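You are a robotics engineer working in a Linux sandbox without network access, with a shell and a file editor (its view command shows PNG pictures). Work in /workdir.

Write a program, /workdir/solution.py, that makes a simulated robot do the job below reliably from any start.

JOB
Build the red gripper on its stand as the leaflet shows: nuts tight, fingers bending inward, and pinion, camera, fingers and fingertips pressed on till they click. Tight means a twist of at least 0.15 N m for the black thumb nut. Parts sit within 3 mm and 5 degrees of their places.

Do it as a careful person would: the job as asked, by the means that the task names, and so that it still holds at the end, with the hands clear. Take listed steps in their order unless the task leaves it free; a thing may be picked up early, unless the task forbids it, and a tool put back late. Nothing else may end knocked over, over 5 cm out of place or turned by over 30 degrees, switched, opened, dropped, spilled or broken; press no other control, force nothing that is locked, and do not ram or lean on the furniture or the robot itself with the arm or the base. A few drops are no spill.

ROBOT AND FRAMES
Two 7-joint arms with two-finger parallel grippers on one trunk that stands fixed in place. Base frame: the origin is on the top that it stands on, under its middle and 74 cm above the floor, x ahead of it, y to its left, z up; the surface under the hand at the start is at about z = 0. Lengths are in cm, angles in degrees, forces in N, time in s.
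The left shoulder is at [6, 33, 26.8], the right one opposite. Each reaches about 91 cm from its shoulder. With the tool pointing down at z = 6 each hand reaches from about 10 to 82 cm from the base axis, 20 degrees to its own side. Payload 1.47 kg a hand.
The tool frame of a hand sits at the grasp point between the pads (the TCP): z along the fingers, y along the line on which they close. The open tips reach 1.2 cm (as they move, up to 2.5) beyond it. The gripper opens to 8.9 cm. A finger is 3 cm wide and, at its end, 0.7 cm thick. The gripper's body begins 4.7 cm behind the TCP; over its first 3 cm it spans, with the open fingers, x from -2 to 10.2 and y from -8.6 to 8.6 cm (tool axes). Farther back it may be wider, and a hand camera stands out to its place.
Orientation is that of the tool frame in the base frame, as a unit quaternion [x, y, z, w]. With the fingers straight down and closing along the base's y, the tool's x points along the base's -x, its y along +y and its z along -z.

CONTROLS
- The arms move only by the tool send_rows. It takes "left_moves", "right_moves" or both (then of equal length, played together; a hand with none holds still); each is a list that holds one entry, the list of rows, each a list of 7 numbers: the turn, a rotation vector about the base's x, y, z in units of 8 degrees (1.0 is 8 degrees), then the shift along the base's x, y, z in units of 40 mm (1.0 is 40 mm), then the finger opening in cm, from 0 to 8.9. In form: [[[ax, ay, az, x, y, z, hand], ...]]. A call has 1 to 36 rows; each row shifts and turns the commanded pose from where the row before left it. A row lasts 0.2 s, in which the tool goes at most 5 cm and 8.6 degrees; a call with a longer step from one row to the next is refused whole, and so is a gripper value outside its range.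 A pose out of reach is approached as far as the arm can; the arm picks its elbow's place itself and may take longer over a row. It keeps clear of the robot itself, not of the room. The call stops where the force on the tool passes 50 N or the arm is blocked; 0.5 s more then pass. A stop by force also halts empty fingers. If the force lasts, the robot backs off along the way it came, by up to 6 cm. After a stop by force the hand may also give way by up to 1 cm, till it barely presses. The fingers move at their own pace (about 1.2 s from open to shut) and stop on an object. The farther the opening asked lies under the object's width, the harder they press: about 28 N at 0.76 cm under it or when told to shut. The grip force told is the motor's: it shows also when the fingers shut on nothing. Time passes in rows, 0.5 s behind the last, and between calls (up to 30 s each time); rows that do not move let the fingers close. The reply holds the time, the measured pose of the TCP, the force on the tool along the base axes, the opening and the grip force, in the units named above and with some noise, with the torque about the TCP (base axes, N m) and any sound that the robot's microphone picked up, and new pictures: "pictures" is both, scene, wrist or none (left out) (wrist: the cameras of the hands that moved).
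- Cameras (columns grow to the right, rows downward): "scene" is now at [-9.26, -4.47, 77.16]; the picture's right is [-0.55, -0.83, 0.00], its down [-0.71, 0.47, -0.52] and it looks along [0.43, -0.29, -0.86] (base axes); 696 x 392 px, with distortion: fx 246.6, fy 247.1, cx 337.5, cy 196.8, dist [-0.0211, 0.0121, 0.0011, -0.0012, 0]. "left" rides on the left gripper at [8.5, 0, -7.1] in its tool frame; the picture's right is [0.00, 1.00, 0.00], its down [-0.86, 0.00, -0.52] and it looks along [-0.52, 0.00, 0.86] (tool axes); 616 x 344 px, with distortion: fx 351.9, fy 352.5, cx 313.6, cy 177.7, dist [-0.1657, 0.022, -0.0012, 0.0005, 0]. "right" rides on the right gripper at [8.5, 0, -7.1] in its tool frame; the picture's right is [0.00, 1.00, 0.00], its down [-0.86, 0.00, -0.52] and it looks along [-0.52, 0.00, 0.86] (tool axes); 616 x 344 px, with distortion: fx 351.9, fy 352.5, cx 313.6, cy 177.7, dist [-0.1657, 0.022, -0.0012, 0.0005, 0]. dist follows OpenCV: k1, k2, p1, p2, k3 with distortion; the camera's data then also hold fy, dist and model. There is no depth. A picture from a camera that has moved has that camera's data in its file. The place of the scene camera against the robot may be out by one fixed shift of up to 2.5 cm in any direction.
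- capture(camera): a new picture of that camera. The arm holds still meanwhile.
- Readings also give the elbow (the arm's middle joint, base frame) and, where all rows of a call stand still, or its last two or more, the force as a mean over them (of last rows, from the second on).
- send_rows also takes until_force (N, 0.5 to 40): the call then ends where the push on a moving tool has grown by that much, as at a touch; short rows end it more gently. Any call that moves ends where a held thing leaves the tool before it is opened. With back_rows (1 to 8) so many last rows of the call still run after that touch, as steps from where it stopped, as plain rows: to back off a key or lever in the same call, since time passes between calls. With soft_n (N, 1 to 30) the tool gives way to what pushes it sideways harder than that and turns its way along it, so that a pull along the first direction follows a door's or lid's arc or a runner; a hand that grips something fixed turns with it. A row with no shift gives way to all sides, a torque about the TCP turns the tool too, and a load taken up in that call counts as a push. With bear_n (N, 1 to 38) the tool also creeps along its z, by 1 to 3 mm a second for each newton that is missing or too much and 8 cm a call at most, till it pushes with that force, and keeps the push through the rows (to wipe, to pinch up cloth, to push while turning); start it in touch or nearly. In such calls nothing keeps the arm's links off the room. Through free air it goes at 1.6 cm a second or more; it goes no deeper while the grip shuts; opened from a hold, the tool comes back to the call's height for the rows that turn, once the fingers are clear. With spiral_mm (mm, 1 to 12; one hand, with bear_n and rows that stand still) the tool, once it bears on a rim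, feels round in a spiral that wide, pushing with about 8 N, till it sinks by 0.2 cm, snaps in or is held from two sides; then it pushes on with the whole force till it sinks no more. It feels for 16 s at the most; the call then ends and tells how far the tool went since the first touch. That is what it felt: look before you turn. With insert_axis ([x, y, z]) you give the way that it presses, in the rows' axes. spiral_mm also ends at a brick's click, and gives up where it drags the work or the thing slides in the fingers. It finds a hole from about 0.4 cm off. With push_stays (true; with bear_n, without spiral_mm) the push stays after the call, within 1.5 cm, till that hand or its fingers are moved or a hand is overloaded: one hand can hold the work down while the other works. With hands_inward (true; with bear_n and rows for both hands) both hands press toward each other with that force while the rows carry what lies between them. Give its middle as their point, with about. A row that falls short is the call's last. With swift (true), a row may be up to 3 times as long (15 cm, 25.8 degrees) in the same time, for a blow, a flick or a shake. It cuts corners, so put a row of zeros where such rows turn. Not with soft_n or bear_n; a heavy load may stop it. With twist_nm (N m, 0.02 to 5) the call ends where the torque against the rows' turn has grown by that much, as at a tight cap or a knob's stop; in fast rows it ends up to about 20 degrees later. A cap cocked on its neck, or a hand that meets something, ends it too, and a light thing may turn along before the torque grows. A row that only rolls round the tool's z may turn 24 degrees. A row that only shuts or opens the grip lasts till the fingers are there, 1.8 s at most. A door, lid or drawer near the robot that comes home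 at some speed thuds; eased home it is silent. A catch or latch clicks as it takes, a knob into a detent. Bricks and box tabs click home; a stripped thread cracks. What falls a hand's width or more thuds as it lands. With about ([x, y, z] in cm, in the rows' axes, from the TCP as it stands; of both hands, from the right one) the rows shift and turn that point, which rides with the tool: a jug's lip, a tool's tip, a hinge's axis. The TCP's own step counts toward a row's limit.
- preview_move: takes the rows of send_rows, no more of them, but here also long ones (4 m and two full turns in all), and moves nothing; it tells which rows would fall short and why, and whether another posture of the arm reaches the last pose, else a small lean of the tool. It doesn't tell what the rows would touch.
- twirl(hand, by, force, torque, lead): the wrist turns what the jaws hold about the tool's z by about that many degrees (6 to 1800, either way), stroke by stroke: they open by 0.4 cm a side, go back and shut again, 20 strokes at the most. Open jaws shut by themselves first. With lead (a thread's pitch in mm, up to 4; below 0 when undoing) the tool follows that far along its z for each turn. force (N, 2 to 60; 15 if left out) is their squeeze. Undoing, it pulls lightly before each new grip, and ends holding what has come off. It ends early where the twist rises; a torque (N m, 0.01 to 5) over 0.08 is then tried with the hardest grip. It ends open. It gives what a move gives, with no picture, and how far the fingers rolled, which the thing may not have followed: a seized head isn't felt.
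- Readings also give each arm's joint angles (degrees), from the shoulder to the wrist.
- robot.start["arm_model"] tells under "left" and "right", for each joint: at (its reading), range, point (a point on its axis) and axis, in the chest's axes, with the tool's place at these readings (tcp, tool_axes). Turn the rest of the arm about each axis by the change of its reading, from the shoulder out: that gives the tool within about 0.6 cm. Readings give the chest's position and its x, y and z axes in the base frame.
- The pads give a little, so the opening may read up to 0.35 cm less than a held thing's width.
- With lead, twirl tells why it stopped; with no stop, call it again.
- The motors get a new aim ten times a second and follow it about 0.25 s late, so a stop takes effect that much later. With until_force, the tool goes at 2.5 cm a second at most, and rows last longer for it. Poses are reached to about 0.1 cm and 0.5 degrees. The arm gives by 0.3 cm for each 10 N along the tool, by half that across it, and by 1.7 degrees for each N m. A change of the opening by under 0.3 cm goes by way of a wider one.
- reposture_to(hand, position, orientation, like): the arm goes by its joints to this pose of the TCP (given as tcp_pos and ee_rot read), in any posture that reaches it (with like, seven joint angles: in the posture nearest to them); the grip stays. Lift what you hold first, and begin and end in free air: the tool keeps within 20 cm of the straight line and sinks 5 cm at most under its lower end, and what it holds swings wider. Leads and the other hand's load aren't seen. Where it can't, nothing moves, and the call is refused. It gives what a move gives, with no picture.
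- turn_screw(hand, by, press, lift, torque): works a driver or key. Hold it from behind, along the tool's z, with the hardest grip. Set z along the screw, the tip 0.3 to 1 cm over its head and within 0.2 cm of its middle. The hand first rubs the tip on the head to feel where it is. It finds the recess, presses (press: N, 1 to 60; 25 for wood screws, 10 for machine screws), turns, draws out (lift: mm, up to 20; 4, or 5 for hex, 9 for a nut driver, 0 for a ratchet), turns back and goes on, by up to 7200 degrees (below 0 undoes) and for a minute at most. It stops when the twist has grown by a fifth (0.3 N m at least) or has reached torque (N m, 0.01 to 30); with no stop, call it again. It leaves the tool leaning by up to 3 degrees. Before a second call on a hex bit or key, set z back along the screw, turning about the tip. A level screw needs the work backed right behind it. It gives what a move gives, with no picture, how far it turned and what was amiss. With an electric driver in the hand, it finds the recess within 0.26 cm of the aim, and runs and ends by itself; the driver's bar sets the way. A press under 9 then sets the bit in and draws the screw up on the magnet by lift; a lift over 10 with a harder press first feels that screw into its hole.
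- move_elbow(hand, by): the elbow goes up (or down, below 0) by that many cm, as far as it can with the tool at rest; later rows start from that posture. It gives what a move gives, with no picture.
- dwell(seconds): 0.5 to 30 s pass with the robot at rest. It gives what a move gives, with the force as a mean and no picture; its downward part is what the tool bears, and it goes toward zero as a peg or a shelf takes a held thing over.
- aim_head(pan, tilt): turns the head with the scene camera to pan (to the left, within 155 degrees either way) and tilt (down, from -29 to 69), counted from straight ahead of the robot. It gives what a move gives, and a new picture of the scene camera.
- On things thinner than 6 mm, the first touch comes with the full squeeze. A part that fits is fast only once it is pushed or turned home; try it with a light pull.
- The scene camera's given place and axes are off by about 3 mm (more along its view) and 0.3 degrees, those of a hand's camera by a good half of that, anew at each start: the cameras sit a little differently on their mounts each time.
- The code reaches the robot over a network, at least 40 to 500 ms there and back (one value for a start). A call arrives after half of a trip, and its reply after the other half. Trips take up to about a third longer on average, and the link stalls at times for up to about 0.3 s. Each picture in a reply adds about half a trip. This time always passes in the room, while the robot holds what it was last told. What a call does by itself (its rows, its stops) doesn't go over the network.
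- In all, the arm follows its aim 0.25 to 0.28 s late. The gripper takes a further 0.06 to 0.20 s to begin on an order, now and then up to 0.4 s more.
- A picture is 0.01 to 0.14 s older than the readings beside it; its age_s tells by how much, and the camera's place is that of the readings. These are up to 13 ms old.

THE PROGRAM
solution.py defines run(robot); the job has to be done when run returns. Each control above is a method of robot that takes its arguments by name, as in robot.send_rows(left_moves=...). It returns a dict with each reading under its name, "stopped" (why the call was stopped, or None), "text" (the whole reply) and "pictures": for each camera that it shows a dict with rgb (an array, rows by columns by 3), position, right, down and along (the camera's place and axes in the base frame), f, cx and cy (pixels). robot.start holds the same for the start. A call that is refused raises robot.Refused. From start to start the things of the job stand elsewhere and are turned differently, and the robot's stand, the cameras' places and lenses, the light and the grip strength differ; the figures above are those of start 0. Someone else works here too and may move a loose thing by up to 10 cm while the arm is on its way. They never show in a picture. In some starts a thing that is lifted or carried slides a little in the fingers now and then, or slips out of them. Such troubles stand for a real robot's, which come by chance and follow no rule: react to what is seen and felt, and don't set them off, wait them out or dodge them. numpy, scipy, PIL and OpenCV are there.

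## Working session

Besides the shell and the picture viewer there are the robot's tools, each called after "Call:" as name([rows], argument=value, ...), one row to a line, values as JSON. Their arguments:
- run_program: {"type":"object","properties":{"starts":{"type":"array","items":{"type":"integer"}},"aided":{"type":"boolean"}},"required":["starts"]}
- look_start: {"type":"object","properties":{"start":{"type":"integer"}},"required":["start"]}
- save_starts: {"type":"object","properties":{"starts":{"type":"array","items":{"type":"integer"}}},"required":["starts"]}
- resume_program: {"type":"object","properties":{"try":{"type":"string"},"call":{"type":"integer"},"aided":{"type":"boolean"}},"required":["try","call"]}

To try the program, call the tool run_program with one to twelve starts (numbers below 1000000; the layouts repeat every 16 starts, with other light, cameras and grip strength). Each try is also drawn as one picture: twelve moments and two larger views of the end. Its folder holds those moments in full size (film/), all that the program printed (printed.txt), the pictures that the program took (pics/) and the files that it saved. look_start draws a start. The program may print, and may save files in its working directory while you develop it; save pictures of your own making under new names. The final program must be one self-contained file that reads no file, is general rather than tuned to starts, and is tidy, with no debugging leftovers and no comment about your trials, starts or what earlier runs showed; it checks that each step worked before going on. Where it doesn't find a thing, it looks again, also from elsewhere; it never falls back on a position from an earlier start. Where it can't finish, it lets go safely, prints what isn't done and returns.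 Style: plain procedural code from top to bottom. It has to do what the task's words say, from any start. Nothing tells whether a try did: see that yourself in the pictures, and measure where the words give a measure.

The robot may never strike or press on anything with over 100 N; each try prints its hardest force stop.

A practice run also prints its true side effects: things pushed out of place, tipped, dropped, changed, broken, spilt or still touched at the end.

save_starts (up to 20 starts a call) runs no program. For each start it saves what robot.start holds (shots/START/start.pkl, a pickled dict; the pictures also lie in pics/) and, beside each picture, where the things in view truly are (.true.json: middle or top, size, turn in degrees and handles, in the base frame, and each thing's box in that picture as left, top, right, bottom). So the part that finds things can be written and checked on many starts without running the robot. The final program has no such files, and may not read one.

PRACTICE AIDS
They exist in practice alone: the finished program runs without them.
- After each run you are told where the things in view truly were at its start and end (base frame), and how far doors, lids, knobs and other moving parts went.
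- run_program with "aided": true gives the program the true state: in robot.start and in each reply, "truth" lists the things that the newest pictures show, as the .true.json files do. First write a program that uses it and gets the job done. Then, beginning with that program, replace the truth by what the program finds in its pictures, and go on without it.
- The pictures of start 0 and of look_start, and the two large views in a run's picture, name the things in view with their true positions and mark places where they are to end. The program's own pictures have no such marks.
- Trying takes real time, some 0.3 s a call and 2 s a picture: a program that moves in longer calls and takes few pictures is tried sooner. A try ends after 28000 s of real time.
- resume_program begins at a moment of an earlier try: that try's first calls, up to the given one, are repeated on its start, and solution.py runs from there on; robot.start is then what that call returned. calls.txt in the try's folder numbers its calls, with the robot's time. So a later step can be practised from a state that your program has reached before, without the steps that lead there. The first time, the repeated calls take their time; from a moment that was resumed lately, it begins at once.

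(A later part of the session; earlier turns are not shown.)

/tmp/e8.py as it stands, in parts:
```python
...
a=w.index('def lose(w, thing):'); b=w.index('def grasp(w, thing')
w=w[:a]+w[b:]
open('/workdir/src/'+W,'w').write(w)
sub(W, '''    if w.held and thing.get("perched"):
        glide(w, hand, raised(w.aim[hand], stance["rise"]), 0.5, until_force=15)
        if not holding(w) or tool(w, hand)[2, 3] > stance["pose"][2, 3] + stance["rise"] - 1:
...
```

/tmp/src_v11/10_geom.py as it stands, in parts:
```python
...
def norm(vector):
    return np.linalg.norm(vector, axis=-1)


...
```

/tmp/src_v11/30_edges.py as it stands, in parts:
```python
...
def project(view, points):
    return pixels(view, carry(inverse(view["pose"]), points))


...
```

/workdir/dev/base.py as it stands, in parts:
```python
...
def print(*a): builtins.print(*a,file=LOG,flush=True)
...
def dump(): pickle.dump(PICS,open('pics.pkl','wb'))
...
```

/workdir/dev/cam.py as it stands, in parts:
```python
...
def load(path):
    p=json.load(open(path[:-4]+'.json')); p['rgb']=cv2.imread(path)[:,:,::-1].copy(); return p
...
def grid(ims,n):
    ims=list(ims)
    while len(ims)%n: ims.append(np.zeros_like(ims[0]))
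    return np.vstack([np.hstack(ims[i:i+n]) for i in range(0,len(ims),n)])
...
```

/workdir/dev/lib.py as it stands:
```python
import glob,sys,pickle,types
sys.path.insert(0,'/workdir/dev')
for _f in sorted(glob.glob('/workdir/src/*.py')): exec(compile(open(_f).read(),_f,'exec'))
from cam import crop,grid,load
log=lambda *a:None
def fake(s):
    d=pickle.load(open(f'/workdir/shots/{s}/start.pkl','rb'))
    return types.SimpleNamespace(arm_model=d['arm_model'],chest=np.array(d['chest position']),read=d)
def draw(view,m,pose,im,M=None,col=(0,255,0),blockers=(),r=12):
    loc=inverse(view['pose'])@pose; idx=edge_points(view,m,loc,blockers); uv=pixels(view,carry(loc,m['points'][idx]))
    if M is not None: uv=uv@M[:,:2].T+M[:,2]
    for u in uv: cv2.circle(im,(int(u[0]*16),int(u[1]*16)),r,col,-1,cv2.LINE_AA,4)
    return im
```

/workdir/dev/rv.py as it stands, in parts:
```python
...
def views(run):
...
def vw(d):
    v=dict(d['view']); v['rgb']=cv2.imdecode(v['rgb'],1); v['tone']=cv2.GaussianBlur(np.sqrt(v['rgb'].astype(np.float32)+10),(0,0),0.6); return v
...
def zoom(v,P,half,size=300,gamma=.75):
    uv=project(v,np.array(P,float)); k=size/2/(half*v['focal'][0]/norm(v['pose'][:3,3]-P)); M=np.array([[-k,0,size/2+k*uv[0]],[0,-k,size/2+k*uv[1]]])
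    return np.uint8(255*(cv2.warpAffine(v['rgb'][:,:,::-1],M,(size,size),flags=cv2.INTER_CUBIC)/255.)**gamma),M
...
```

View /workdir/v/a.png

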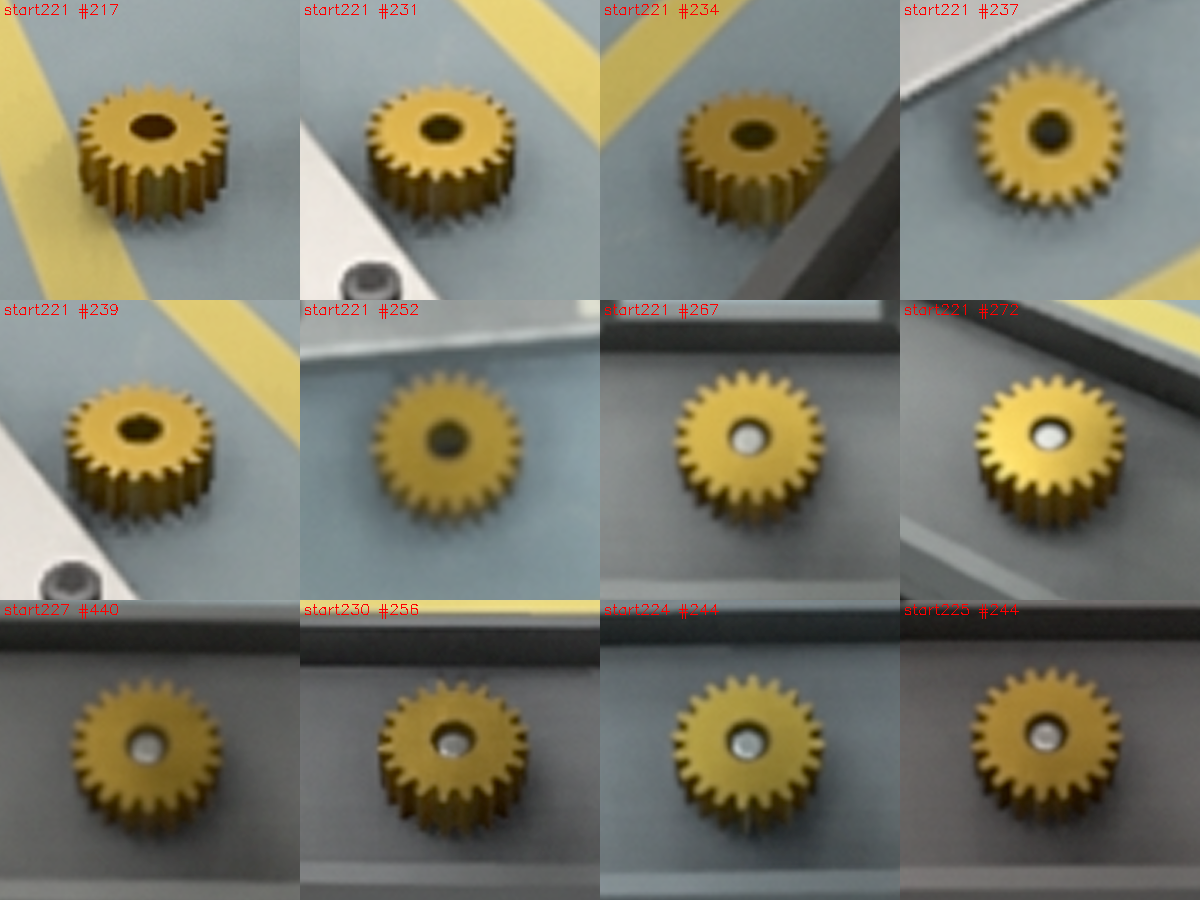

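```bash
cd /workdir && cat dev/tr.py; ls runs | sed 's/_start.*//' | uniq -c | tr '\n' ' '; grep -l "LOST pinion" runs/*/log.txt; grep -c "LOST sleeve" runs/*/log.txt | grep -v ":0"; cat $(ls shots/*/pics/*.true.json | head -1) | head -c 900
```

```text
# tr.py run name [from to]: true places of a thing as they change
import sys,ast
run,name=sys.argv[1:3]; a,b=map(int,sys.argv[3:5]) if len(sys.argv)>3 else (0,1e9); seen=set()
for l in open(f'/workdir/runs/{run}/texts.txt'):
    p=l.split(' ',2)
    if len(p)>2 and p[1]=='TRUTH' and a<=int(p[0])<=b:
        for t in ast.literal_eval(p[2]):
            k=(t['name'],tuple(round(c*2)/2 for c in t['centre']),t.get('tilt'))
            if name in t['name'] and k not in seen: seen.add(k); print(p[0],t['name'],t['centre'],'yaw',t['yaw'],'tilt',t.get('tilt'),t.get('foot_top_z'))
      1 002       1 003       1 004       1 005       1 006       1 007       1 008       4 009      12 010       2 011       4 012       8 013       4 014       1 015       6 016       1 017       1 018       1 019       2 020       1 021      12 022      12 023       1 024       6 025       6 026       2 027       2 028       6 029       3 030      12 031       1 032       1 033       1 034       1 035      12 036 runs/026_start14/log.txt
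runs/026_start4/log.txt
runs/026_start9/log.txt
runs/029_start102/log.txt
runs/029_start103/log.txt
runs/029_start108/log.txt
runs/036_start221/log.txt
runs/036_start227/log.txt
runs/012_start2/log.txt:1
runs/023_start29/log.txt:1
runs/023_start34/log.txt:1
runs/025_start49/log.txt:4
runs/025_start51/log.txt:2
runs/025_start55/log.txt:1
runs/026_start1/log.txt:3
runs/029_start103/log.txt:3
runs/029_start106/log.txt:1
runs/029_start108/log.txt:1
runs/036_start222/log.txt:1
runs/036_start223/log.txt:1
runs/036_start227/log.txt:1
{"time_s": 0.0, "things": [{"name": "servo motor", "centre": [19.5, -9.5, 2.5], "size": [4.0, 2.2, 5.0], "yaw": -153.0, "tilt": 0, "foot_top_z": [0.0, 5.0]}, {"name": "motor driver", "centre": [21.5, -25.8, 1.6], "size": [1.2, 3.4, 3.2], "yaw": 85.0, "tilt": 0, "foot_top_z": [0.0, 3.2]}, {"name": "spacer sleeve", "centre": [9.6, -46.5, 1.1], "size": [1.4, 1.4, 2.2], "yaw": 87.0, "tilt": 0, "foot_top_z": [0.0, 2.2]}, {"name": "spacer sleeve", "centre": [37.4, -14.5, 1.1], "size": [1.4, 1.4, 2.2], "yaw": -113.0, "tilt": 0, "foot_top_z": [0.0, 2.2], "box": [208, 30, 224, 45]}, {"name": "spacer sleeve", "centre": [17.0, -25.0, 1.1], "size": [1.4, 1.4, 2.2], "yaw": 29.0, "tilt": 0, "foot_top_z": [0.0, 2.2]}, {"name": "spacer sleeve", "centre": [22.5, -42.8, 1.1], "size": [1.4, 1.4, 2.2], "yaw": 40.0, "tilt": 0, "foot_top_z": [0.0, 2.2]}, {"name": "guide deck", "centre": [36.5, -24.6, 0.8], "s
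```

```bash
cd /workdir && for r in 026_start14 026_start4 026_start9 029_start102 029_start103 029_start108; do echo "== $r"; python3 dev/tr.py $r pinion | tail -7; awk '/STEP 7/{f=1} /STEP 8/{f=0} f && /sink|spiral|fastened|pressed/' runs/$r/log.txt | cut -c1-130; done; for r in 025_start49 025_start51 025_start55 026_start1 029_start103 029_start106 029_start108; do echo "== $r"; python3 dev/tr.py $r sleeve | grep -v "tilt 0 " | tail -8;  done
```

```text
== 026_start14
218 brass pinion [21.9, 36.3, 0.5] yaw -160.0 tilt 0 [0.0, 0.9]
258 brass pinion [19.4, 6.9, 12.7] yaw -148.0 tilt 0 [12.2, 13.1]
260 brass pinion [19.3, 7.0, 8.3] yaw -148.0 tilt 0 [7.9, 8.8]
267 brass pinion [19.3, 7.0, 7.2] yaw -142.0 tilt 0 [6.8, 7.7]
536 #263   sink 4 [0.038 0.024 0.441] (0.200 -0.200 1.500) (-0.020 -0.030 0.020) True 
== 026_start4
277 brass pinion [34.0, 38.1, 1.0] yaw 96.0 tilt 90 [-0.2, 2.2]
285 brass pinion [24.4, 17.0, 13.2] yaw 91.0 tilt 90 [12.0, 14.4]
289 brass pinion [33.8, 33.6, 7.4] yaw -113.0 tilt 51 [6.1, 8.7]
295 brass pinion [34.1, 37.2, 0.5] yaw -99.0 tilt 0 [0.0, 0.9]
303 brass pinion [24.3, 17.0, 12.7] yaw 163.0 tilt 1 [12.2, 13.2]
305 brass pinion [24.3, 17.0, 8.3] yaw 163.0 tilt 1 [7.8, 8.8]
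309 brass pinion [24.3, 17.0, 7.1] yaw 164.0 tilt 0 [6.7, 7.6]
575 #306   sink 4 [0.054 0.023 0.069] (-1.500 0.300 -0.100) (-0.030 0.020 -0.040) True heard: snap
578 #309   fastened True True
== 026_start9
295 brass pinion [38.4, -16.0, 0.5] yaw -59.0 tilt 0 [0.0, 0.9]
308 brass pinion [29.2, -41.3, 7.1] yaw 132.0 tilt 0 [6.6, 7.5]
321 brass pinion [38.9, -17.2, 7.2] yaw 76.0 tilt 11 [6.6, 7.9]
327 brass pinion [38.1, -15.9, 0.5] yaw 76.0 tilt 0 [0.0, 0.9]
334 brass pinion [29.4, -38.0, 12.7] yaw 74.0 tilt 0 [12.2, 13.2]
336 brass pinion [29.3, -38.0, 8.3] yaw 74.0 tilt 0 [7.9, 8.8]
340 brass pinion [29.3, -38.0, 7.1] yaw 74.0 tilt 0 [6.7, 7.6]
655 #337   sink 4 [0.035 0.022 0.028] (-0.500 0.300 0.100) (-0.030 -0.030 0.000) True heard: snap
658 #340   fastened True True
== 029_start102
241 brass pinion [18.2, -18.9, 0.5] yaw -170.0 tilt 0 [0.0, 0.9]
275 brass pinion [18.3, -19.1, 0.5] yaw -171.0 tilt 0 [0.0, 0.9]
285 brass pinion [25.7, -10.2, 0.5] yaw -179.0 tilt 0 [0.0, 0.9]
307 brass pinion [29.3, -28.1, 12.6] yaw -158.0 tilt 0 [12.2, 13.1]
309 brass pinion [29.4, -28.0, 8.3] yaw -158.0 tilt 0 [7.9, 8.8]
313 brass pinion [29.3, -28.1, 7.1] yaw -158.0 tilt 0 [6.7, 7.6]
630 #310   sink 4 [-0.022 -0.035  0.002] (-0.200 -0.800 1.000) (0.020 0.020 0.010) True heard: snap
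634 #313   fastened True True
== 029_start103
52 brass pinion [43.6, 37.9, 0.5] yaw -98.0 tilt 0 [0.0, 0.9]
458 brass pinion [30.0, 15.4, 7.6] yaw -135.0 tilt 90 [6.3, 8.9]
479 brass pinion [50.4, 25.9, 8.0] yaw 5.0 tilt 88 [6.9, 9.2]
485 brass pinion [49.9, 26.2, 1.0] yaw 6.0 tilt 90 [-0.3, 2.2]
500 brass pinion [50.2, 25.9, 8.0] yaw 6.0 tilt 88 [6.8, 9.2]
522 brass pinion [50.0, 26.0, 7.9] yaw 6.0 tilt 90 [6.7, 9.1]
== 029_start108
412 brass pinion [29.3, 12.0, 8.3] yaw 20.0 tilt 180 [7.9, 8.8]
417 brass pinion [29.4, 12.0, 7.1] yaw 20.0 tilt 180 [6.6, 7.5]
429 brass pinion [42.3, 31.6, 7.3] yaw 96.0 tilt 179 [6.8, 7.7]
435 brass pinion [41.9, 30.0, 0.5] yaw 95.0 tilt 180 [0.0, 0.9]
442 brass pinion [29.2, 12.1, 12.7] yaw 5.0 tilt 180 [12.2, 13.1]
461 brass pinion [41.9, 30.0, 7.5] yaw 128.0 tilt 180 [7.0, 7.9]
657 brass pinion [29.2, 12.0, 7.1] yaw 148.0 tilt 180 [6.6, 7.5]
901 #413   sink 4 [0.005 0.007 0.011] (-1.300 -0.200 0.000) (0.000 0.010 0.010) True 
904 #414   sink 12 [ 0.01  -0.01   0.011] (0.200 -0.500 0.600) (0.000 0.000 0.000) True 
914 #420   pressed 
915 #422   fastened False False
955 #445   sink 4 [ 0.038 -0.017 -0.016] (0.000 0.700 -0.100) (-0.020 -0.020 -0.030) True 
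957 #446   sink 12 [ 0.04  -0.04  -0.026] (0.000 0.400 0.600) (-0.010 0.010 -0.010) True 
967 #452   pressed 
969 #454   fastened False False
1010 #477   sink 4 [ 0.036 -0.023 -0.   ] (0.500 0.300 0.100) (0.020 -0.020 0.000) True 
1012 #478   sink 12 [ 0.04 -0.02 -0.01] (-0.500 -0.700 -0.900) (-0.010 -0.020 0.000) True 
1022 #484   pressed 
1024 #486   fastened False False
== 025_start49
399 spacer sleeve [39.7, -30.6, 1.1] yaw -15.0 tilt 180 [0.0, 2.2]
420 spacer sleeve [54.6, -20.8, 0.7] yaw -116.0 tilt 90 [-0.2, 1.6]
498 spacer sleeve [32.4, 5.8, 11.1] yaw -41.0 tilt 1 [10.0, 12.2]
506 spacer sleeve [11.9, 60.0, 8.2] yaw 48.0 tilt 1 [7.0, 9.3]
525 spacer sleeve [32.5, 5.8, 7.1] yaw -62.0 tilt 1 [6.0, 8.2]
527 spacer sleeve [32.4, 5.8, 13.1] yaw -62.0 tilt 1 [12.0, 14.2]
559 spacer sleeve [32.5, 5.8, 11.2] yaw -44.0 tilt 2 [10.1, 12.3]
655 spacer sleeve [32.4, 5.8, 4.9] yaw -11.0 tilt 1 [3.8, 6.0]
== 025_start51
152 spacer sleeve [37.7, -24.7, 0.7] yaw -55.0 tilt 90 [-0.2, 1.6]
202 spacer sleeve [24.5, -6.0, 5.7] yaw 51.0 tilt 179 [4.6, 6.9]
211 spacer sleeve [20.0, -4.1, 1.1] yaw 51.0 tilt 180 [0.0, 2.2]
215 spacer sleeve [32.4, -34.3, 13.3] yaw 174.0 tilt 180 [12.2, 14.4]
217 spacer sleeve [32.5, -34.3, 11.2] yaw 174.0 tilt 180 [10.1, 12.3]
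== 025_start55
320 spacer sleeve [35.7, 18.2, 11.2] yaw -178.0 tilt 1 [10.1, 12.3]
327 spacer sleeve [16.1, -1.9, 8.2] yaw -148.0 tilt 2 [7.1, 9.3]
349 spacer sleeve [35.8, 18.3, 11.2] yaw -178.0 tilt 1 [10.1, 12.3]
415 spacer sleeve [16.1, -1.9, 8.2] yaw -168.0 tilt 1 [7.1, 9.3]
438 spacer sleeve [35.8, 18.3, 11.3] yaw 173.0 tilt 1 [10.2, 12.4]
456 spacer sleeve [35.8, 18.3, 7.1] yaw 177.0 tilt 1 [6.0, 8.2]
512 spacer sleeve [35.7, 18.2, 11.3] yaw -180.0 tilt 1 [10.1, 12.4]
570 spacer sleeve [35.8, 18.2, 11.2] yaw 169.0 tilt 1 [10.1, 12.3]
== 026_start1
136 spacer sleeve [28.2, 1.1, 0.7] yaw -48.0 tilt 90 [-0.2, 1.6]
150 spacer sleeve [50.7, -27.1, 5.7] yaw 115.0 tilt 177 [4.6, 6.9]
156 spacer sleeve [50.1, -22.2, 1.1] yaw 108.0 tilt 180 [0.0, 2.2]
163 spacer sleeve [32.4, 5.8, 13.3] yaw -52.0 tilt 180 [12.2, 14.4]
165 spacer sleeve [32.4, 5.8, 11.2] yaw -52.0 tilt 180 [10.0, 12.3]
290 spacer sleeve [26.2, 18.2, 4.9] yaw -145.0 tilt 180 [3.8, 6.0]
290 spacer sleeve [32.4, 5.8, 4.9] yaw -52.0 tilt 180 [3.8, 6.0]
== 029_start103
198 spacer sleeve [46.1, 50.1, 0.7] yaw 36.0 tilt 90 [-0.3, 1.7]
220 spacer sleeve [29.1, 50.9, 5.9] yaw 56.0 tilt 179 [4.8, 7.0]
229 spacer sleeve [30.0, 46.2, 1.1] yaw 56.0 tilt 180 [0.0, 2.2]
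232 spacer sleeve [35.8, 18.1, 13.3] yaw 98.0 tilt 180 [12.2, 14.4]
234 spacer sleeve [35.8, 18.3, 11.1] yaw 98.0 tilt 180 [10.0, 12.2]
238 spacer sleeve [35.8, 18.3, 4.9] yaw 98.0 tilt 180 [3.8, 6.0]
260 spacer sleeve [43.7, 31.1, 0.7] yaw 164.0 tilt 90 [-0.2, 1.6]
344 spacer sleeve [33.4, 45.7, 7.6] yaw -162.0 tilt 1 [6.4, 8.7]
== 029_start106
239 spacer sleeve [31.4, 22.7, 13.2] yaw 95.0 tilt 1 [12.1, 14.4]
241 spacer sleeve [31.5, 22.6, 11.1] yaw 95.0 tilt 1 [10.0, 12.2]
== 029_start108
```

```bash
cd /workdir; cat > dev/t79.py <<'EOF'
# crops of a round part with known tilt from aided runs -> /tmp/ends.pkl
exec(open('/workdir/dev/rv.py').read().split("if __name__")[0])
import ast
out=[]
for run in sorted(os.listdir('/workdir/runs')):
    if run[:3] not in ('024','025','026','027','028','029','030'): continue
    T={}
    for l in open(f'/workdir/runs/{run}/texts.txt'):
        p=l.split(' ',2)
        if len(p)>2 and p[1]=='TRUTH': T[int(p[0])]=ast.literal_eval(p[2])
    if not T: continue
    V=views(run)
    for n in sorted(V):
        for t in T.get(n,[]):
            kind={'brass pinion':'pinion','spacer sleeve':'sleeve'}.get(t['name'])
            if not kind: continue
            P=np.array(t['centre']); d=V[n]; v=d['view']; dist=norm(v['pose'][:3,3]-P)
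            if dist>32 or 'hand' not in v: continue
            uv=project(v,P)
            if not (30<uv[0]<586 and 30<uv[1]<314): continue
            out.append(dict(run=run,n=n,kind=kind,P=P,tilt=t['tilt'],yaw=t['yaw'],dist=dist,slant=np.degrees(np.arccos((v['pose'][2,3]-P[2])/dist))))
pickle.dump(out,open('/tmp/ends.pkl','wb'))
from collections import Counter
print(Counter((o['kind'],int(round(o['tilt']/90)),o['P'][2]<1.5) for o in out))
EOF
sed -i '1a import os' dev/t79.py; time python3 dev/t79.py
```

```text
Counter({('sleeve', 0, np.False_): 1663, ('sleeve', 0, np.True_): 552, ('pinion', 0, np.False_): 260, ('pinion', 0, np.True_): 137, ('sleeve', 2, np.False_): 71, ('pinion', 2, np.False_): 57, ('pinion', 1, np.True_): 48, ('sleeve', 1, np.True_): 40, ('pinion', 1, np.False_): 19, ('pinion', 2, np.True_): 6, ('sleeve', 2, np.True_): 2, ('sleeve', 1, np.False_): 1})
real	0m4.456s
user	0m3.962s
sys	0m0.500s
```

```bash
cd /workdir && cat > dev/t80.py <<'EOF'
exec(open('/workdir/dev/rv.py').read().split("if __name__")[0])
out=pickle.load(open('/tmp/ends.pkl','rb')); kind=sys.argv[1]; H={'pinion':.43,'sleeve':1.1}[kind]
rng=np.random.default_rng(int(sys.argv[2])); ims=[]; cache={}
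for cls in (2,0):
    sel=[o for o in out if o['kind']==kind and round(o['tilt']/90)==cls and o['dist']<float(sys.argv[3])]
    if cls==0: sel=[o for o in sel if o['run'] in runs]
    sel=[o for o in sel if o['P'][2]<1.5][:6]+[sel[i] for i in rng.permutation(len(sel))[:18]]
    sel=sel[:18]; runs={o['run'] for o in sel}
    for o in sorted(sel,key=lambda o:o['run']):
        if o['run'] not in cache: cache={o['run']:views(o['run'])}
        im=zoom(vw(cache[o['run']][o['n']]),o['P']+[0,0,H],1.3,200)[0]; cv2.putText(im,f"{o['run'][:3]}_{o['run'][9:]} #{o['n']} t{o['tilt']} d{o['dist']:.0f}",(3,14),0,.42,(0,0,255),1); ims.append(im)
cv2.imwrite('/workdir/v/a.png',grid(ims,6))
EOF
python3 dev/t80.py sleeve 0 22
```

```text
(no output)
```

View /workdir/v/a.png

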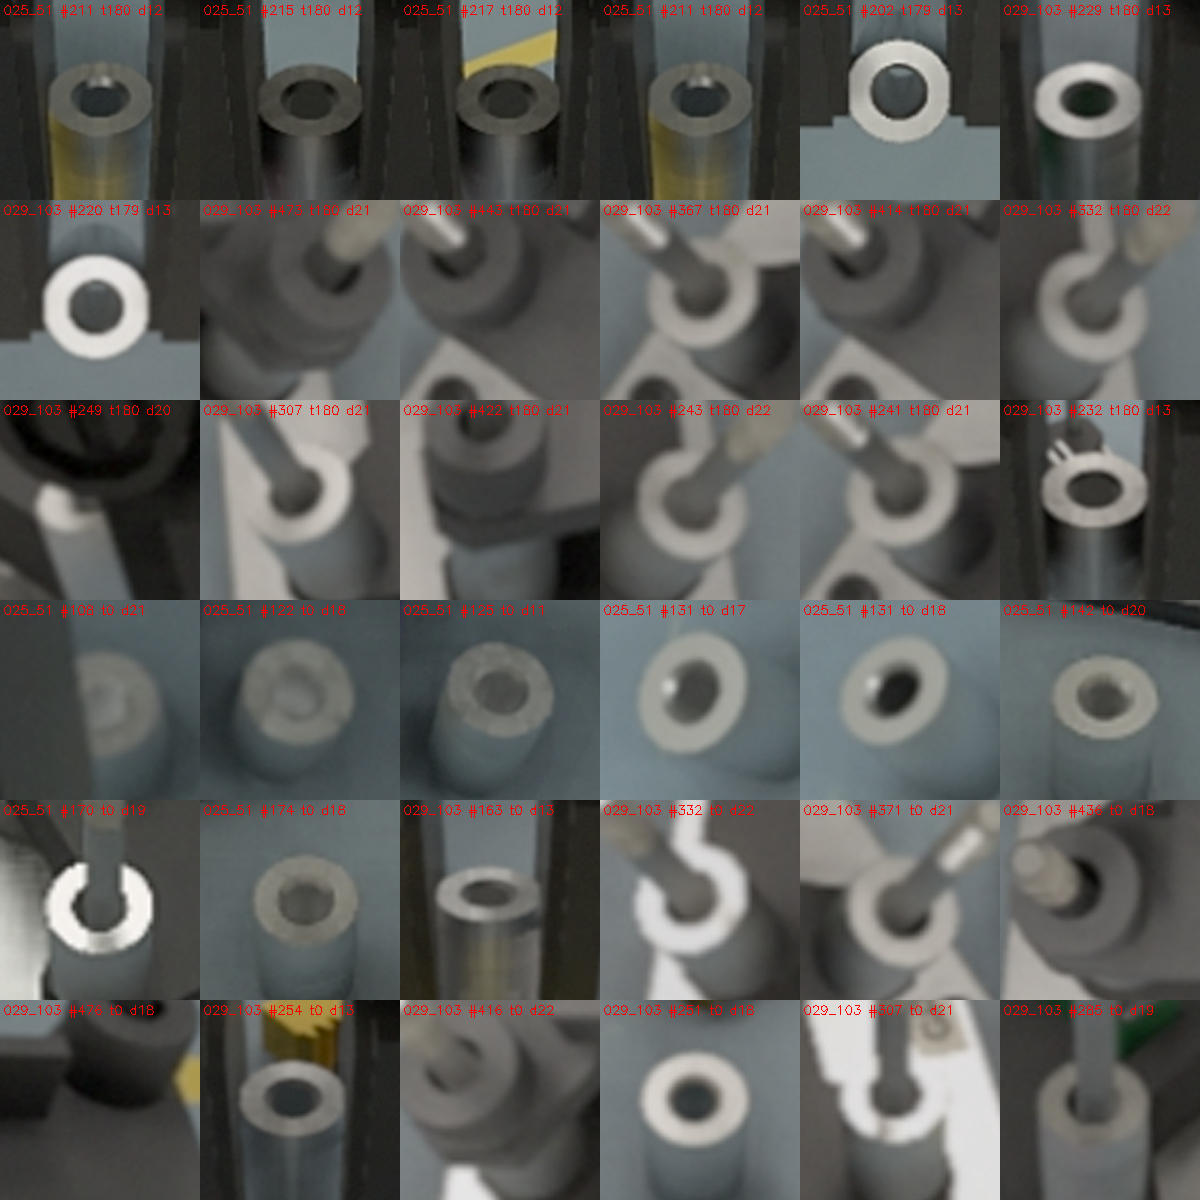

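```bash
cd /workdir && cat > dev/t80.py <<'EOF'
exec(open('/workdir/dev/rv.py').read().split("if __name__")[0])
out=pickle.load(open('/tmp/ends.pkl','rb')); kind=sys.argv[1]; H={'pinion':.43,'sleeve':1.1}[kind]
rng=np.random.default_rng(int(sys.argv[2])); ims=[]; cache={}; N=int(sys.argv[4])
for cls in (2,0):
    sel=[o for o in out if o['kind']==kind and round(o['tilt']/90)==cls and o['dist']<float(sys.argv[3])]
    if cls==0 and kind=='sleeve': sel=[o for o in sel if o['run'] in runs]
    sel=[sel[i] for i in rng.permutation(len(sel))[:N]]; runs={o['run'] for o in sel}
    for o in sorted(sel,key=lambda o:o['run']):
        if o['run'] not in cache: cache={o['run']:views(o['run'])}
        im=zoom(vw(cache[o['run']][o['n']]),o['P']+[0,0,H],{'pinion':1.1,'sleeve':.8}[kind],240)[0]; cv2.putText(im,f"{o['run'][:3]}_{o['run'][9:]} #{o['n']} t{o['tilt']} d{o['dist']:.0f}",(3,14),0,.42,(0,0,255),1); ims.append(im)
    ims+=[ims[0]*0]*(-len(ims)%5)
cv2.imwrite('/workdir/v/'+kind+'.png',grid(ims,5))
EOF
python3 dev/t80.py sleeve 0 14 10; python3 dev/t80.py pinion 0 20 10
```

```text
(no output)
```

View /workdir/v/sleeve.png

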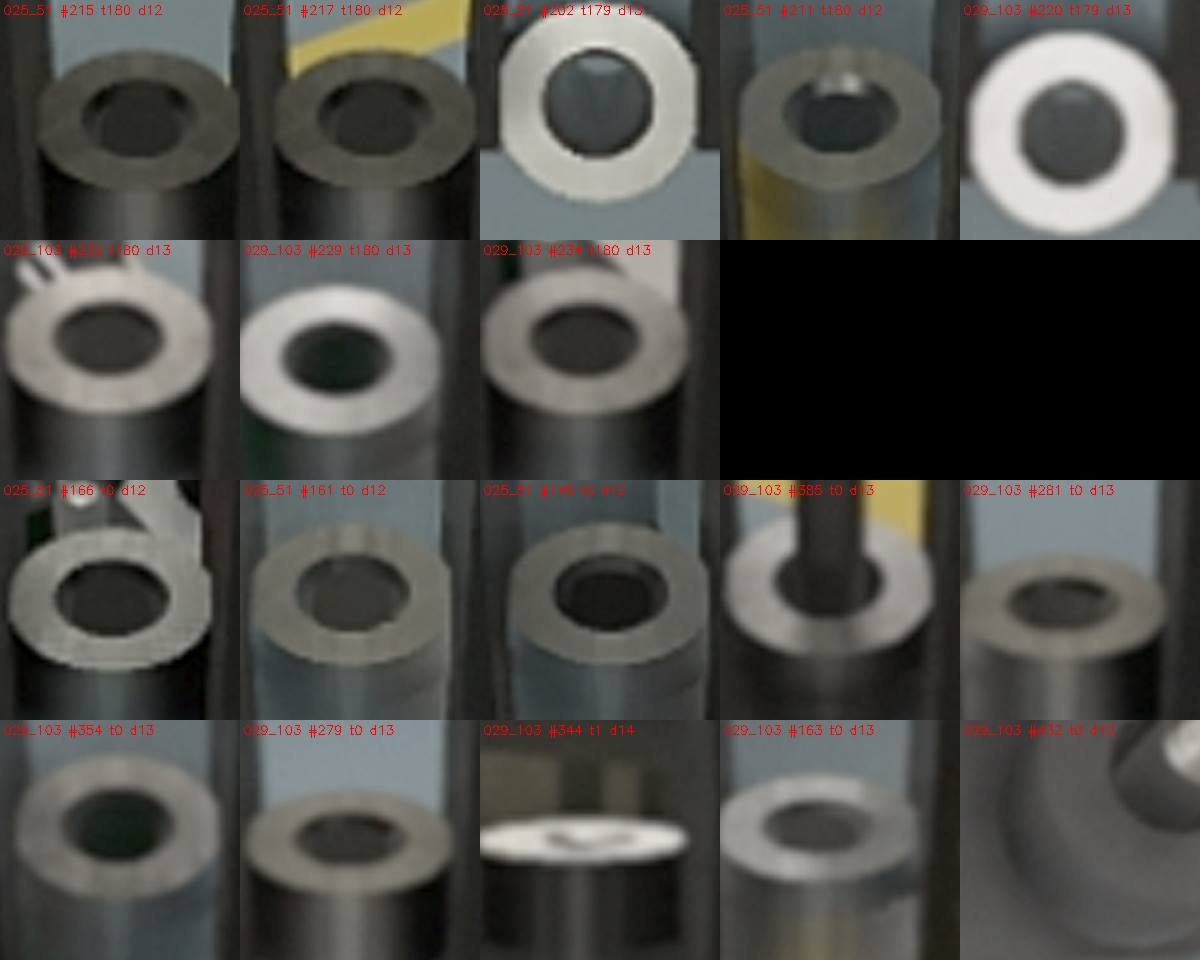

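View /workdir/v/pinion.png

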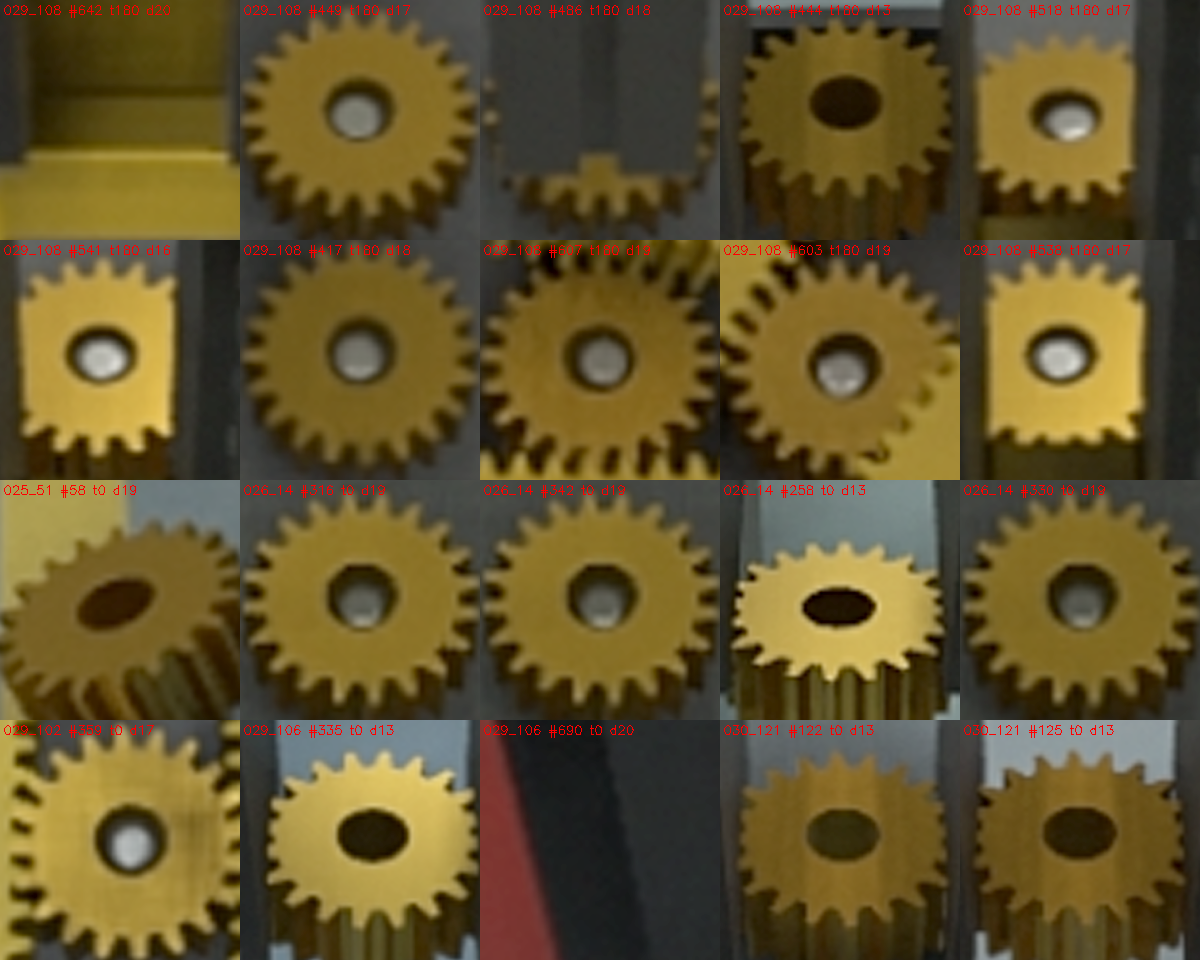

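```bash
cd /workdir && sed -n 50,78p src/20_models.py; sed -n 1,94p src/60_grasp.py; grep -n "REVERSIBLE\|symmetries(" src/*.py | cut -c1-170
```

```text
                     prism(rectangle(-1.08, 0.96, -1.08, 1.08), 1.77, 4.37, rectangle(0.54, 1.67, -0.85, 0.85)),
                     box(0.72, 1.5, -0.68, 0.68, 4.37, 5.7)]),
    "fingertip": shape([box(-0.74, 0.74, -1.03, 1.03, 0, 1.98)]),
    "brass nut": shape([prism(circle(0.55), 0, 0.7), prism(circle(0.97), 0.7, 1.7)], [ring(0.3, 1.7)]),
    "stand": STAND,
}
SHAPES["driver"]["weights"][SHAPES["driver"]["points"][:, 2] > 2.4] *= 0.3
# What shows of a built part where the next one goes onto it, if that is but a little of it.
GUIDES = {"servo": shape([prism(circle(0.31, 1, 0, 20), 4.0, 4.9, circle(0.22, 1, 0, 20))], spacing=0.05)}
ROUND = ("sleeve", "pinion", "nut", "camera", "brass nut")
TWO_WAY = ("driver", "deck", "cover", "fingertip")
PLATES = ("deck", "cover")
REVERSIBLE = ("sleeve", "pinion")
CLICKING = ("pinion", "camera", "finger", "fingertip")
SLIDING = ("slider", "finger", "fingertip")
TINTS = {"driver": ("green", "grey"), "servo": ("purple", "dark"), "sleeve": ("grey",), "deck": ("grey",),
         "pinion": ("yellow",), "slider": ("yellow",), "cover": ("red",), "nut": ("dark",), "camera": ("grey",),
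         "finger": ("red",), "fingertip": ("dark",), "brass nut": ("yellow",)}
# Two rings on a part's top, and the bounds of how much brighter the first is than the second.
CONTRASTS = {"nut": [(ring(0.62, 1.96), ring(0.08, 1.96), 0.12, 9), (ring(0.55, 1.96), ring(0.8, 1.96), -0.25, 0.25)],
             "camera": [(ring(0.47, 1.53), ring(0.85, 1.53), 0.55, 9), (ring(0.98, 1.45), ring(0.85, 1.53), -9, 0.08)],
             "sleeve": [(ring(0.5, 2.19), ring(0.08, 2.19), 0.2, 9), (ring(0.5, 2.19), ring(0.95, 2.19), -0.25, 0.9)],
             "fingertip": [(ring(0.5, 1.98), ring(0.08, 1.98), -0.1, 0.1)]}
# What tells a part's ends apart: a face's normal, two sets of points on it, and the weights of their difference in shade.
END_MARKS = {"fingertip": [((0, 0, -1), ring(1, 0)[::3] * [0.6, 0.88, 1], ring(1, 0) * [0.2, 0.45, 1], (2, 0, 0))],
             "camera": [((0, 0, 1), ring(0.47, 1.53), ring(0.85, 1.53), (2, 0, 0))],
             "cover": [((0, 0, 1), ring(1.5, 0.79), np.linspace([0, 0, 0.55], [0, 0, 0.75], 3), (4, 0, 0))],
             "driver": [((side, 0, 0), *[np.linspace([0.58 * side, -1.5, z], [0.58 * side, 1.5, z], 9) for z in (1.85, 2.65)], (0, 0, 4))
                        for side in (1, -1)]}
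# ---------------------------------------------------------------- choosing a grip and a stance

# The pinches of each part: the axis along which the fingers close, the width, the patch that they touch (the x and y of
# its middle, half its length, its bottom and top) and a cost. Those that cost 5 or more serve only to move a part about.
PINCHES = {
    "driver": [(0, 1.16, 0, 0, 1.68, 1.85, 3.16, 0), (1, 3.36, 0, 0, 0.58, 1.85, 3.16, 2)],
    "servo": [(1, 2.16, 0, 0, 1.98, 1.85, 3.36, 0), (0, 3.96, 0, 0, 1.08, 1.85, 3.36, 2)],
    "sleeve": [(1, 1.38, 0, 0, 0, 0.5, 2.19, 0)],
    "deck": [(1, 5.0, 0, 0, 1.5, 0.2, 1.56, 0), (1, 7.8, 6.15, 0, 0.45, 0.15, 0.6, 7), (1, 7.8, -6.15, 0, 0.45, 0.15, 0.6, 7)],
    "pinion": [(1, 2.0, 0, 0, 0, 0.28, 0.86, 0)],
    "slider": [(1, 1.18, 0, 0, 0.59, 1.15, 3.02, 0), (0, 1.18, 0, 0, 0.59, 1.15, 3.02, 3),
               (1, 2.9, 0, -0.65, 0.9, 0.15, 0.86, 5), (1, 1.14, 3.5, -1.53, 1.0, 0.15, 0.86, 6)],
    "cover": [(1, 5.0, 0, 0, 1.5, 0.15, 0.79, 0), (1, 7.8, 6.15, 0, 0.45, 0.15, 0.79, 7), (1, 7.8, -6.15, 0, 0.45, 0.15, 0.79, 7)],
    "nut": [(1, 2.0, 0, 0, 0, 0.8, 1.96, 0)],
    "camera": [(1, 2.14, 0, 0, 0, 0.4, 1.32, 0)],
    "finger": [(1, 2.16, 0, 0, 1.08, 0.45, 1.77, 0), (1, 1.36, 1.11, 0, 0.39, 4.55, 5.7, 5), (0, 0.78, 1.11, 0, 0.68, 4.55, 5.7, 5)],
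    "fingertip": [(0, 1.48, 0, 0, 1.03, 0.3, 1.98, 0), (1, 2.06, 0, 0, 0.74, 0.3, 1.98, 0)],
}
# The grips that are tried, first the plain ones and then all: leans, shifts along the pads, lifts, and the slack of the fingers.
TIERS = [((0, 15, -15), (0,), (0,), 1.0), ((0, 15, -15, 30, -30, -36, 45, 58), (0, 0.45, -0.45, 0.9, -0.9), (0, 0.7), 0.6)]


def tilt_of(pose):
    return np.degrees(np.arccos(np.clip(pose[2, 2], -1, 1)))


def pad_floor(grips, width):
    """The height of the fingertips' lowest corner."""
    corners = np.array([[x, y, tip_reach(width), 1] for x in (-1.55, 1.55) for y in (-width / 2 - 0.7, width / 2 + 0.7)])
    return (grips[..., 2, :] @ corners.T).min(-1)


def grips_on(kind, pose, leans, shifts, lifts):
    """Tool poses that grip the part at this pose; those with the same key hold it alike."""
    own, grips = [obstacle(solid, pose) for solid in SHAPES[kind]["solids"]], []
    spinning = kind in ROUND and abs(pose[2, 2]) > 0.995
    for number, (axis, width, x, y, half, bottom, top, cost) in enumerate(PINCHES[kind]):
        closing = np.cross(pose[:3, 2], [0, 0, 1]) if kind in ROUND and not spinning else pose[:3, axis]
        if abs(closing[2]) > 0.12:
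            continue
        patch = carry(pose, [[x + along * axis, y + along * (1 - axis), z]
                             for along in np.linspace(-half, half, 5) for z in np.linspace(bottom, top, 9)])
        floor, tip, found = max(0.15, patch[:, 2].min() * (pose[2, 2] > 0.99)), tip_reach(width), []
        for turn, lean, shift, lift in product((0,) if spinning else (0, 180), leans, shifts, lifts):
            grip = (frame(*patch.mean(0), np.degrees(np.arctan2(-closing[0], closing[1])) + turn) @ DOWN
                    @ nudge(turn=(0, lean, 0)) @ frame(1.8 * np.sin(np.radians(lean)) + shift, 0, -tip))
            grip = raised(grip, max(floor, patch[:, 2].min() - 1.0) + lift - pad_floor(grip, width))
            inside = carry(inverse(grip), patch)
            bite = np.minimum(1.5 - np.abs(inside[:, 0]), tip - inside[:, 2]).max()
            if bite > 0.25:
                found.append(dict(pose=grip, width=width, point=carry(inverse(pose), patch.mean(0)),
                                  key=(number, 0 if kind in TWO_WAY and tilt_of(pose) < 8 and not x else turn, lean, shift, lift),
                                  cost=cost + abs(lean) / 6 + 1.5 * abs(shift) + lift + 0.5 / bite))
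        if found:
            free = gaps(placed_balls(np.array([grip["pose"] for grip in found]), hand_balls(width + 0.4)), own) > 0.05
            grips += [grip for grip, clear in zip(found, free) if clear]
    spins = [frame(*pose[:2, 3], 0, yaw) @ frame(*-pose[:2, 3]) for yaw in range(0, 360, 15 if spinning else 360)]
    return [dict(grip, pose=spin @ grip["pose"]) for grip in grips for spin in spins]


def face_pairs(kind, pose):
    """Each pair of parallel faces on a part: a frame between them with y across, the width, and points of their common patch."""
    for solid, axis in product(SHAPES[kind]["solids"], (0, 2) if kind in ROUND else (0, 1, 2)):
        low, high = solid.min((0, 1)), solid.max((0, 1))
        across, width = np.eye(3)[axis], (high - low)[axis]
        points = np.array(list(product(*np.linspace(low, high, 15)[1:-1].T))) * (1 - across) + across * (low + high) / 2
        outside = np.maximum(*[depth_in([faces(solid)], points + side * width * across) for side in (0.5, -0.5)])
        points = np.unique(points[outside < 0.01], axis=0)
        for spin in range(0, 180, 30) if kind in ROUND and not axis else (0,):
            if 0.55 < width < 8 and len(points) > 8 and np.ptp(points, axis=0).max() > 0.5:
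                middle = nudge(points.mean(0), [(0, 0, 90), (0, 0, 0), (90, 0, 0)][axis])
                yield pose @ frame(yaw=spin) @ middle, width, carry(inverse(middle), points)


def free_grips(w, thing):
    """Tool poses that grip a part however it lies, with room for the fingers to go in and for the hand to go straight up."""
    kind, back, grips = thing["kind"], inverse(thing["pose"]), []
    for middle, width, patch in face_pairs(kind, thing["pose"]):
        found, tip = [], tip_reach(width)
        for roll, turn in product(range(0, 360, 15), (0, 180)):
            turned = nudge(turn=(0, roll, 0)) @ frame(yaw=turn)
            points, lean = carry(inverse(turned), patch), 180 - tilt_of(middle @ turned)
            for share, bite in product((0, 0.5, -0.5, 1, -1), (0.4, 0.8, 1.3)) if lean < 64 else ():
                shift = share * (np.abs(points[:, 0]).max() + 0.5)
                depths = points[np.abs(points[:, 0] - shift) < 1.3, 2]
                if len(depths) and bite < np.ptp(depths) + 0.5:
                    pose = middle @ turned @ frame(shift, 0, depths.min() + bite - tip)
                    lever = norm((carry(pose, [0, 0, tip - bite]) - middle_of(kind, thing["pose"]))[:2])
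                    found.append(dict(pose=pose, width=width, point=carry(back, middle[:3, 3]), key=(len(grips), len(found)),
                                      cost=3 + lean / 8 + 1 / bite + 2 * abs(share) + 0.5 * lever))
        poses = np.array([grip["pose"] for grip in found]).reshape(-1, 4, 4)
        balls, free = hand_balls(width + 0.5), np.ones(len(poses), bool)
        for distance in (0, 0.6, 1.3, 2.5, 5) if found else ():
            free &= gaps(placed_balls(backed(poses, distance, 0), balls), thing["obstacles"]) > 0.05
src/20_models.py:62:REVERSIBLE = ("sleeve", "pinion")
src/55_find.py:191:        if kind in REVERSIBLE:
src/60_grasp.py:172:def symmetries(kind):
src/60_grasp.py:175:    return spins + [spin @ flip for spin in spins if kind in REVERSIBLE]
src/60_grasp.py:192:                found += [(pose @ turn, number, tilt_of(rest) + (tip and 28 + 0.4 * tip)) for turn in symmetries(kind)]
src/61_astray.py:93:    offsets = inverse(first) @ second @ np.array(symmetries(kind))
src/61_astray.py:142:    pose = min(pose @ np.array(symmetries(kind)), key=tilt_of)
src/61_astray.py:177:    up = max((RESTS[kind] @ np.array(symmetries(kind))[:, None]).reshape(-1, 4, 4)[:, 2, :3], key=lambda up: up @ pose[2, :3])
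src/61_astray.py:214:    return min(fits[np.argmax(scores)][0] @ np.array(symmetries(kind)), key=tilt_of), max(scores)
```

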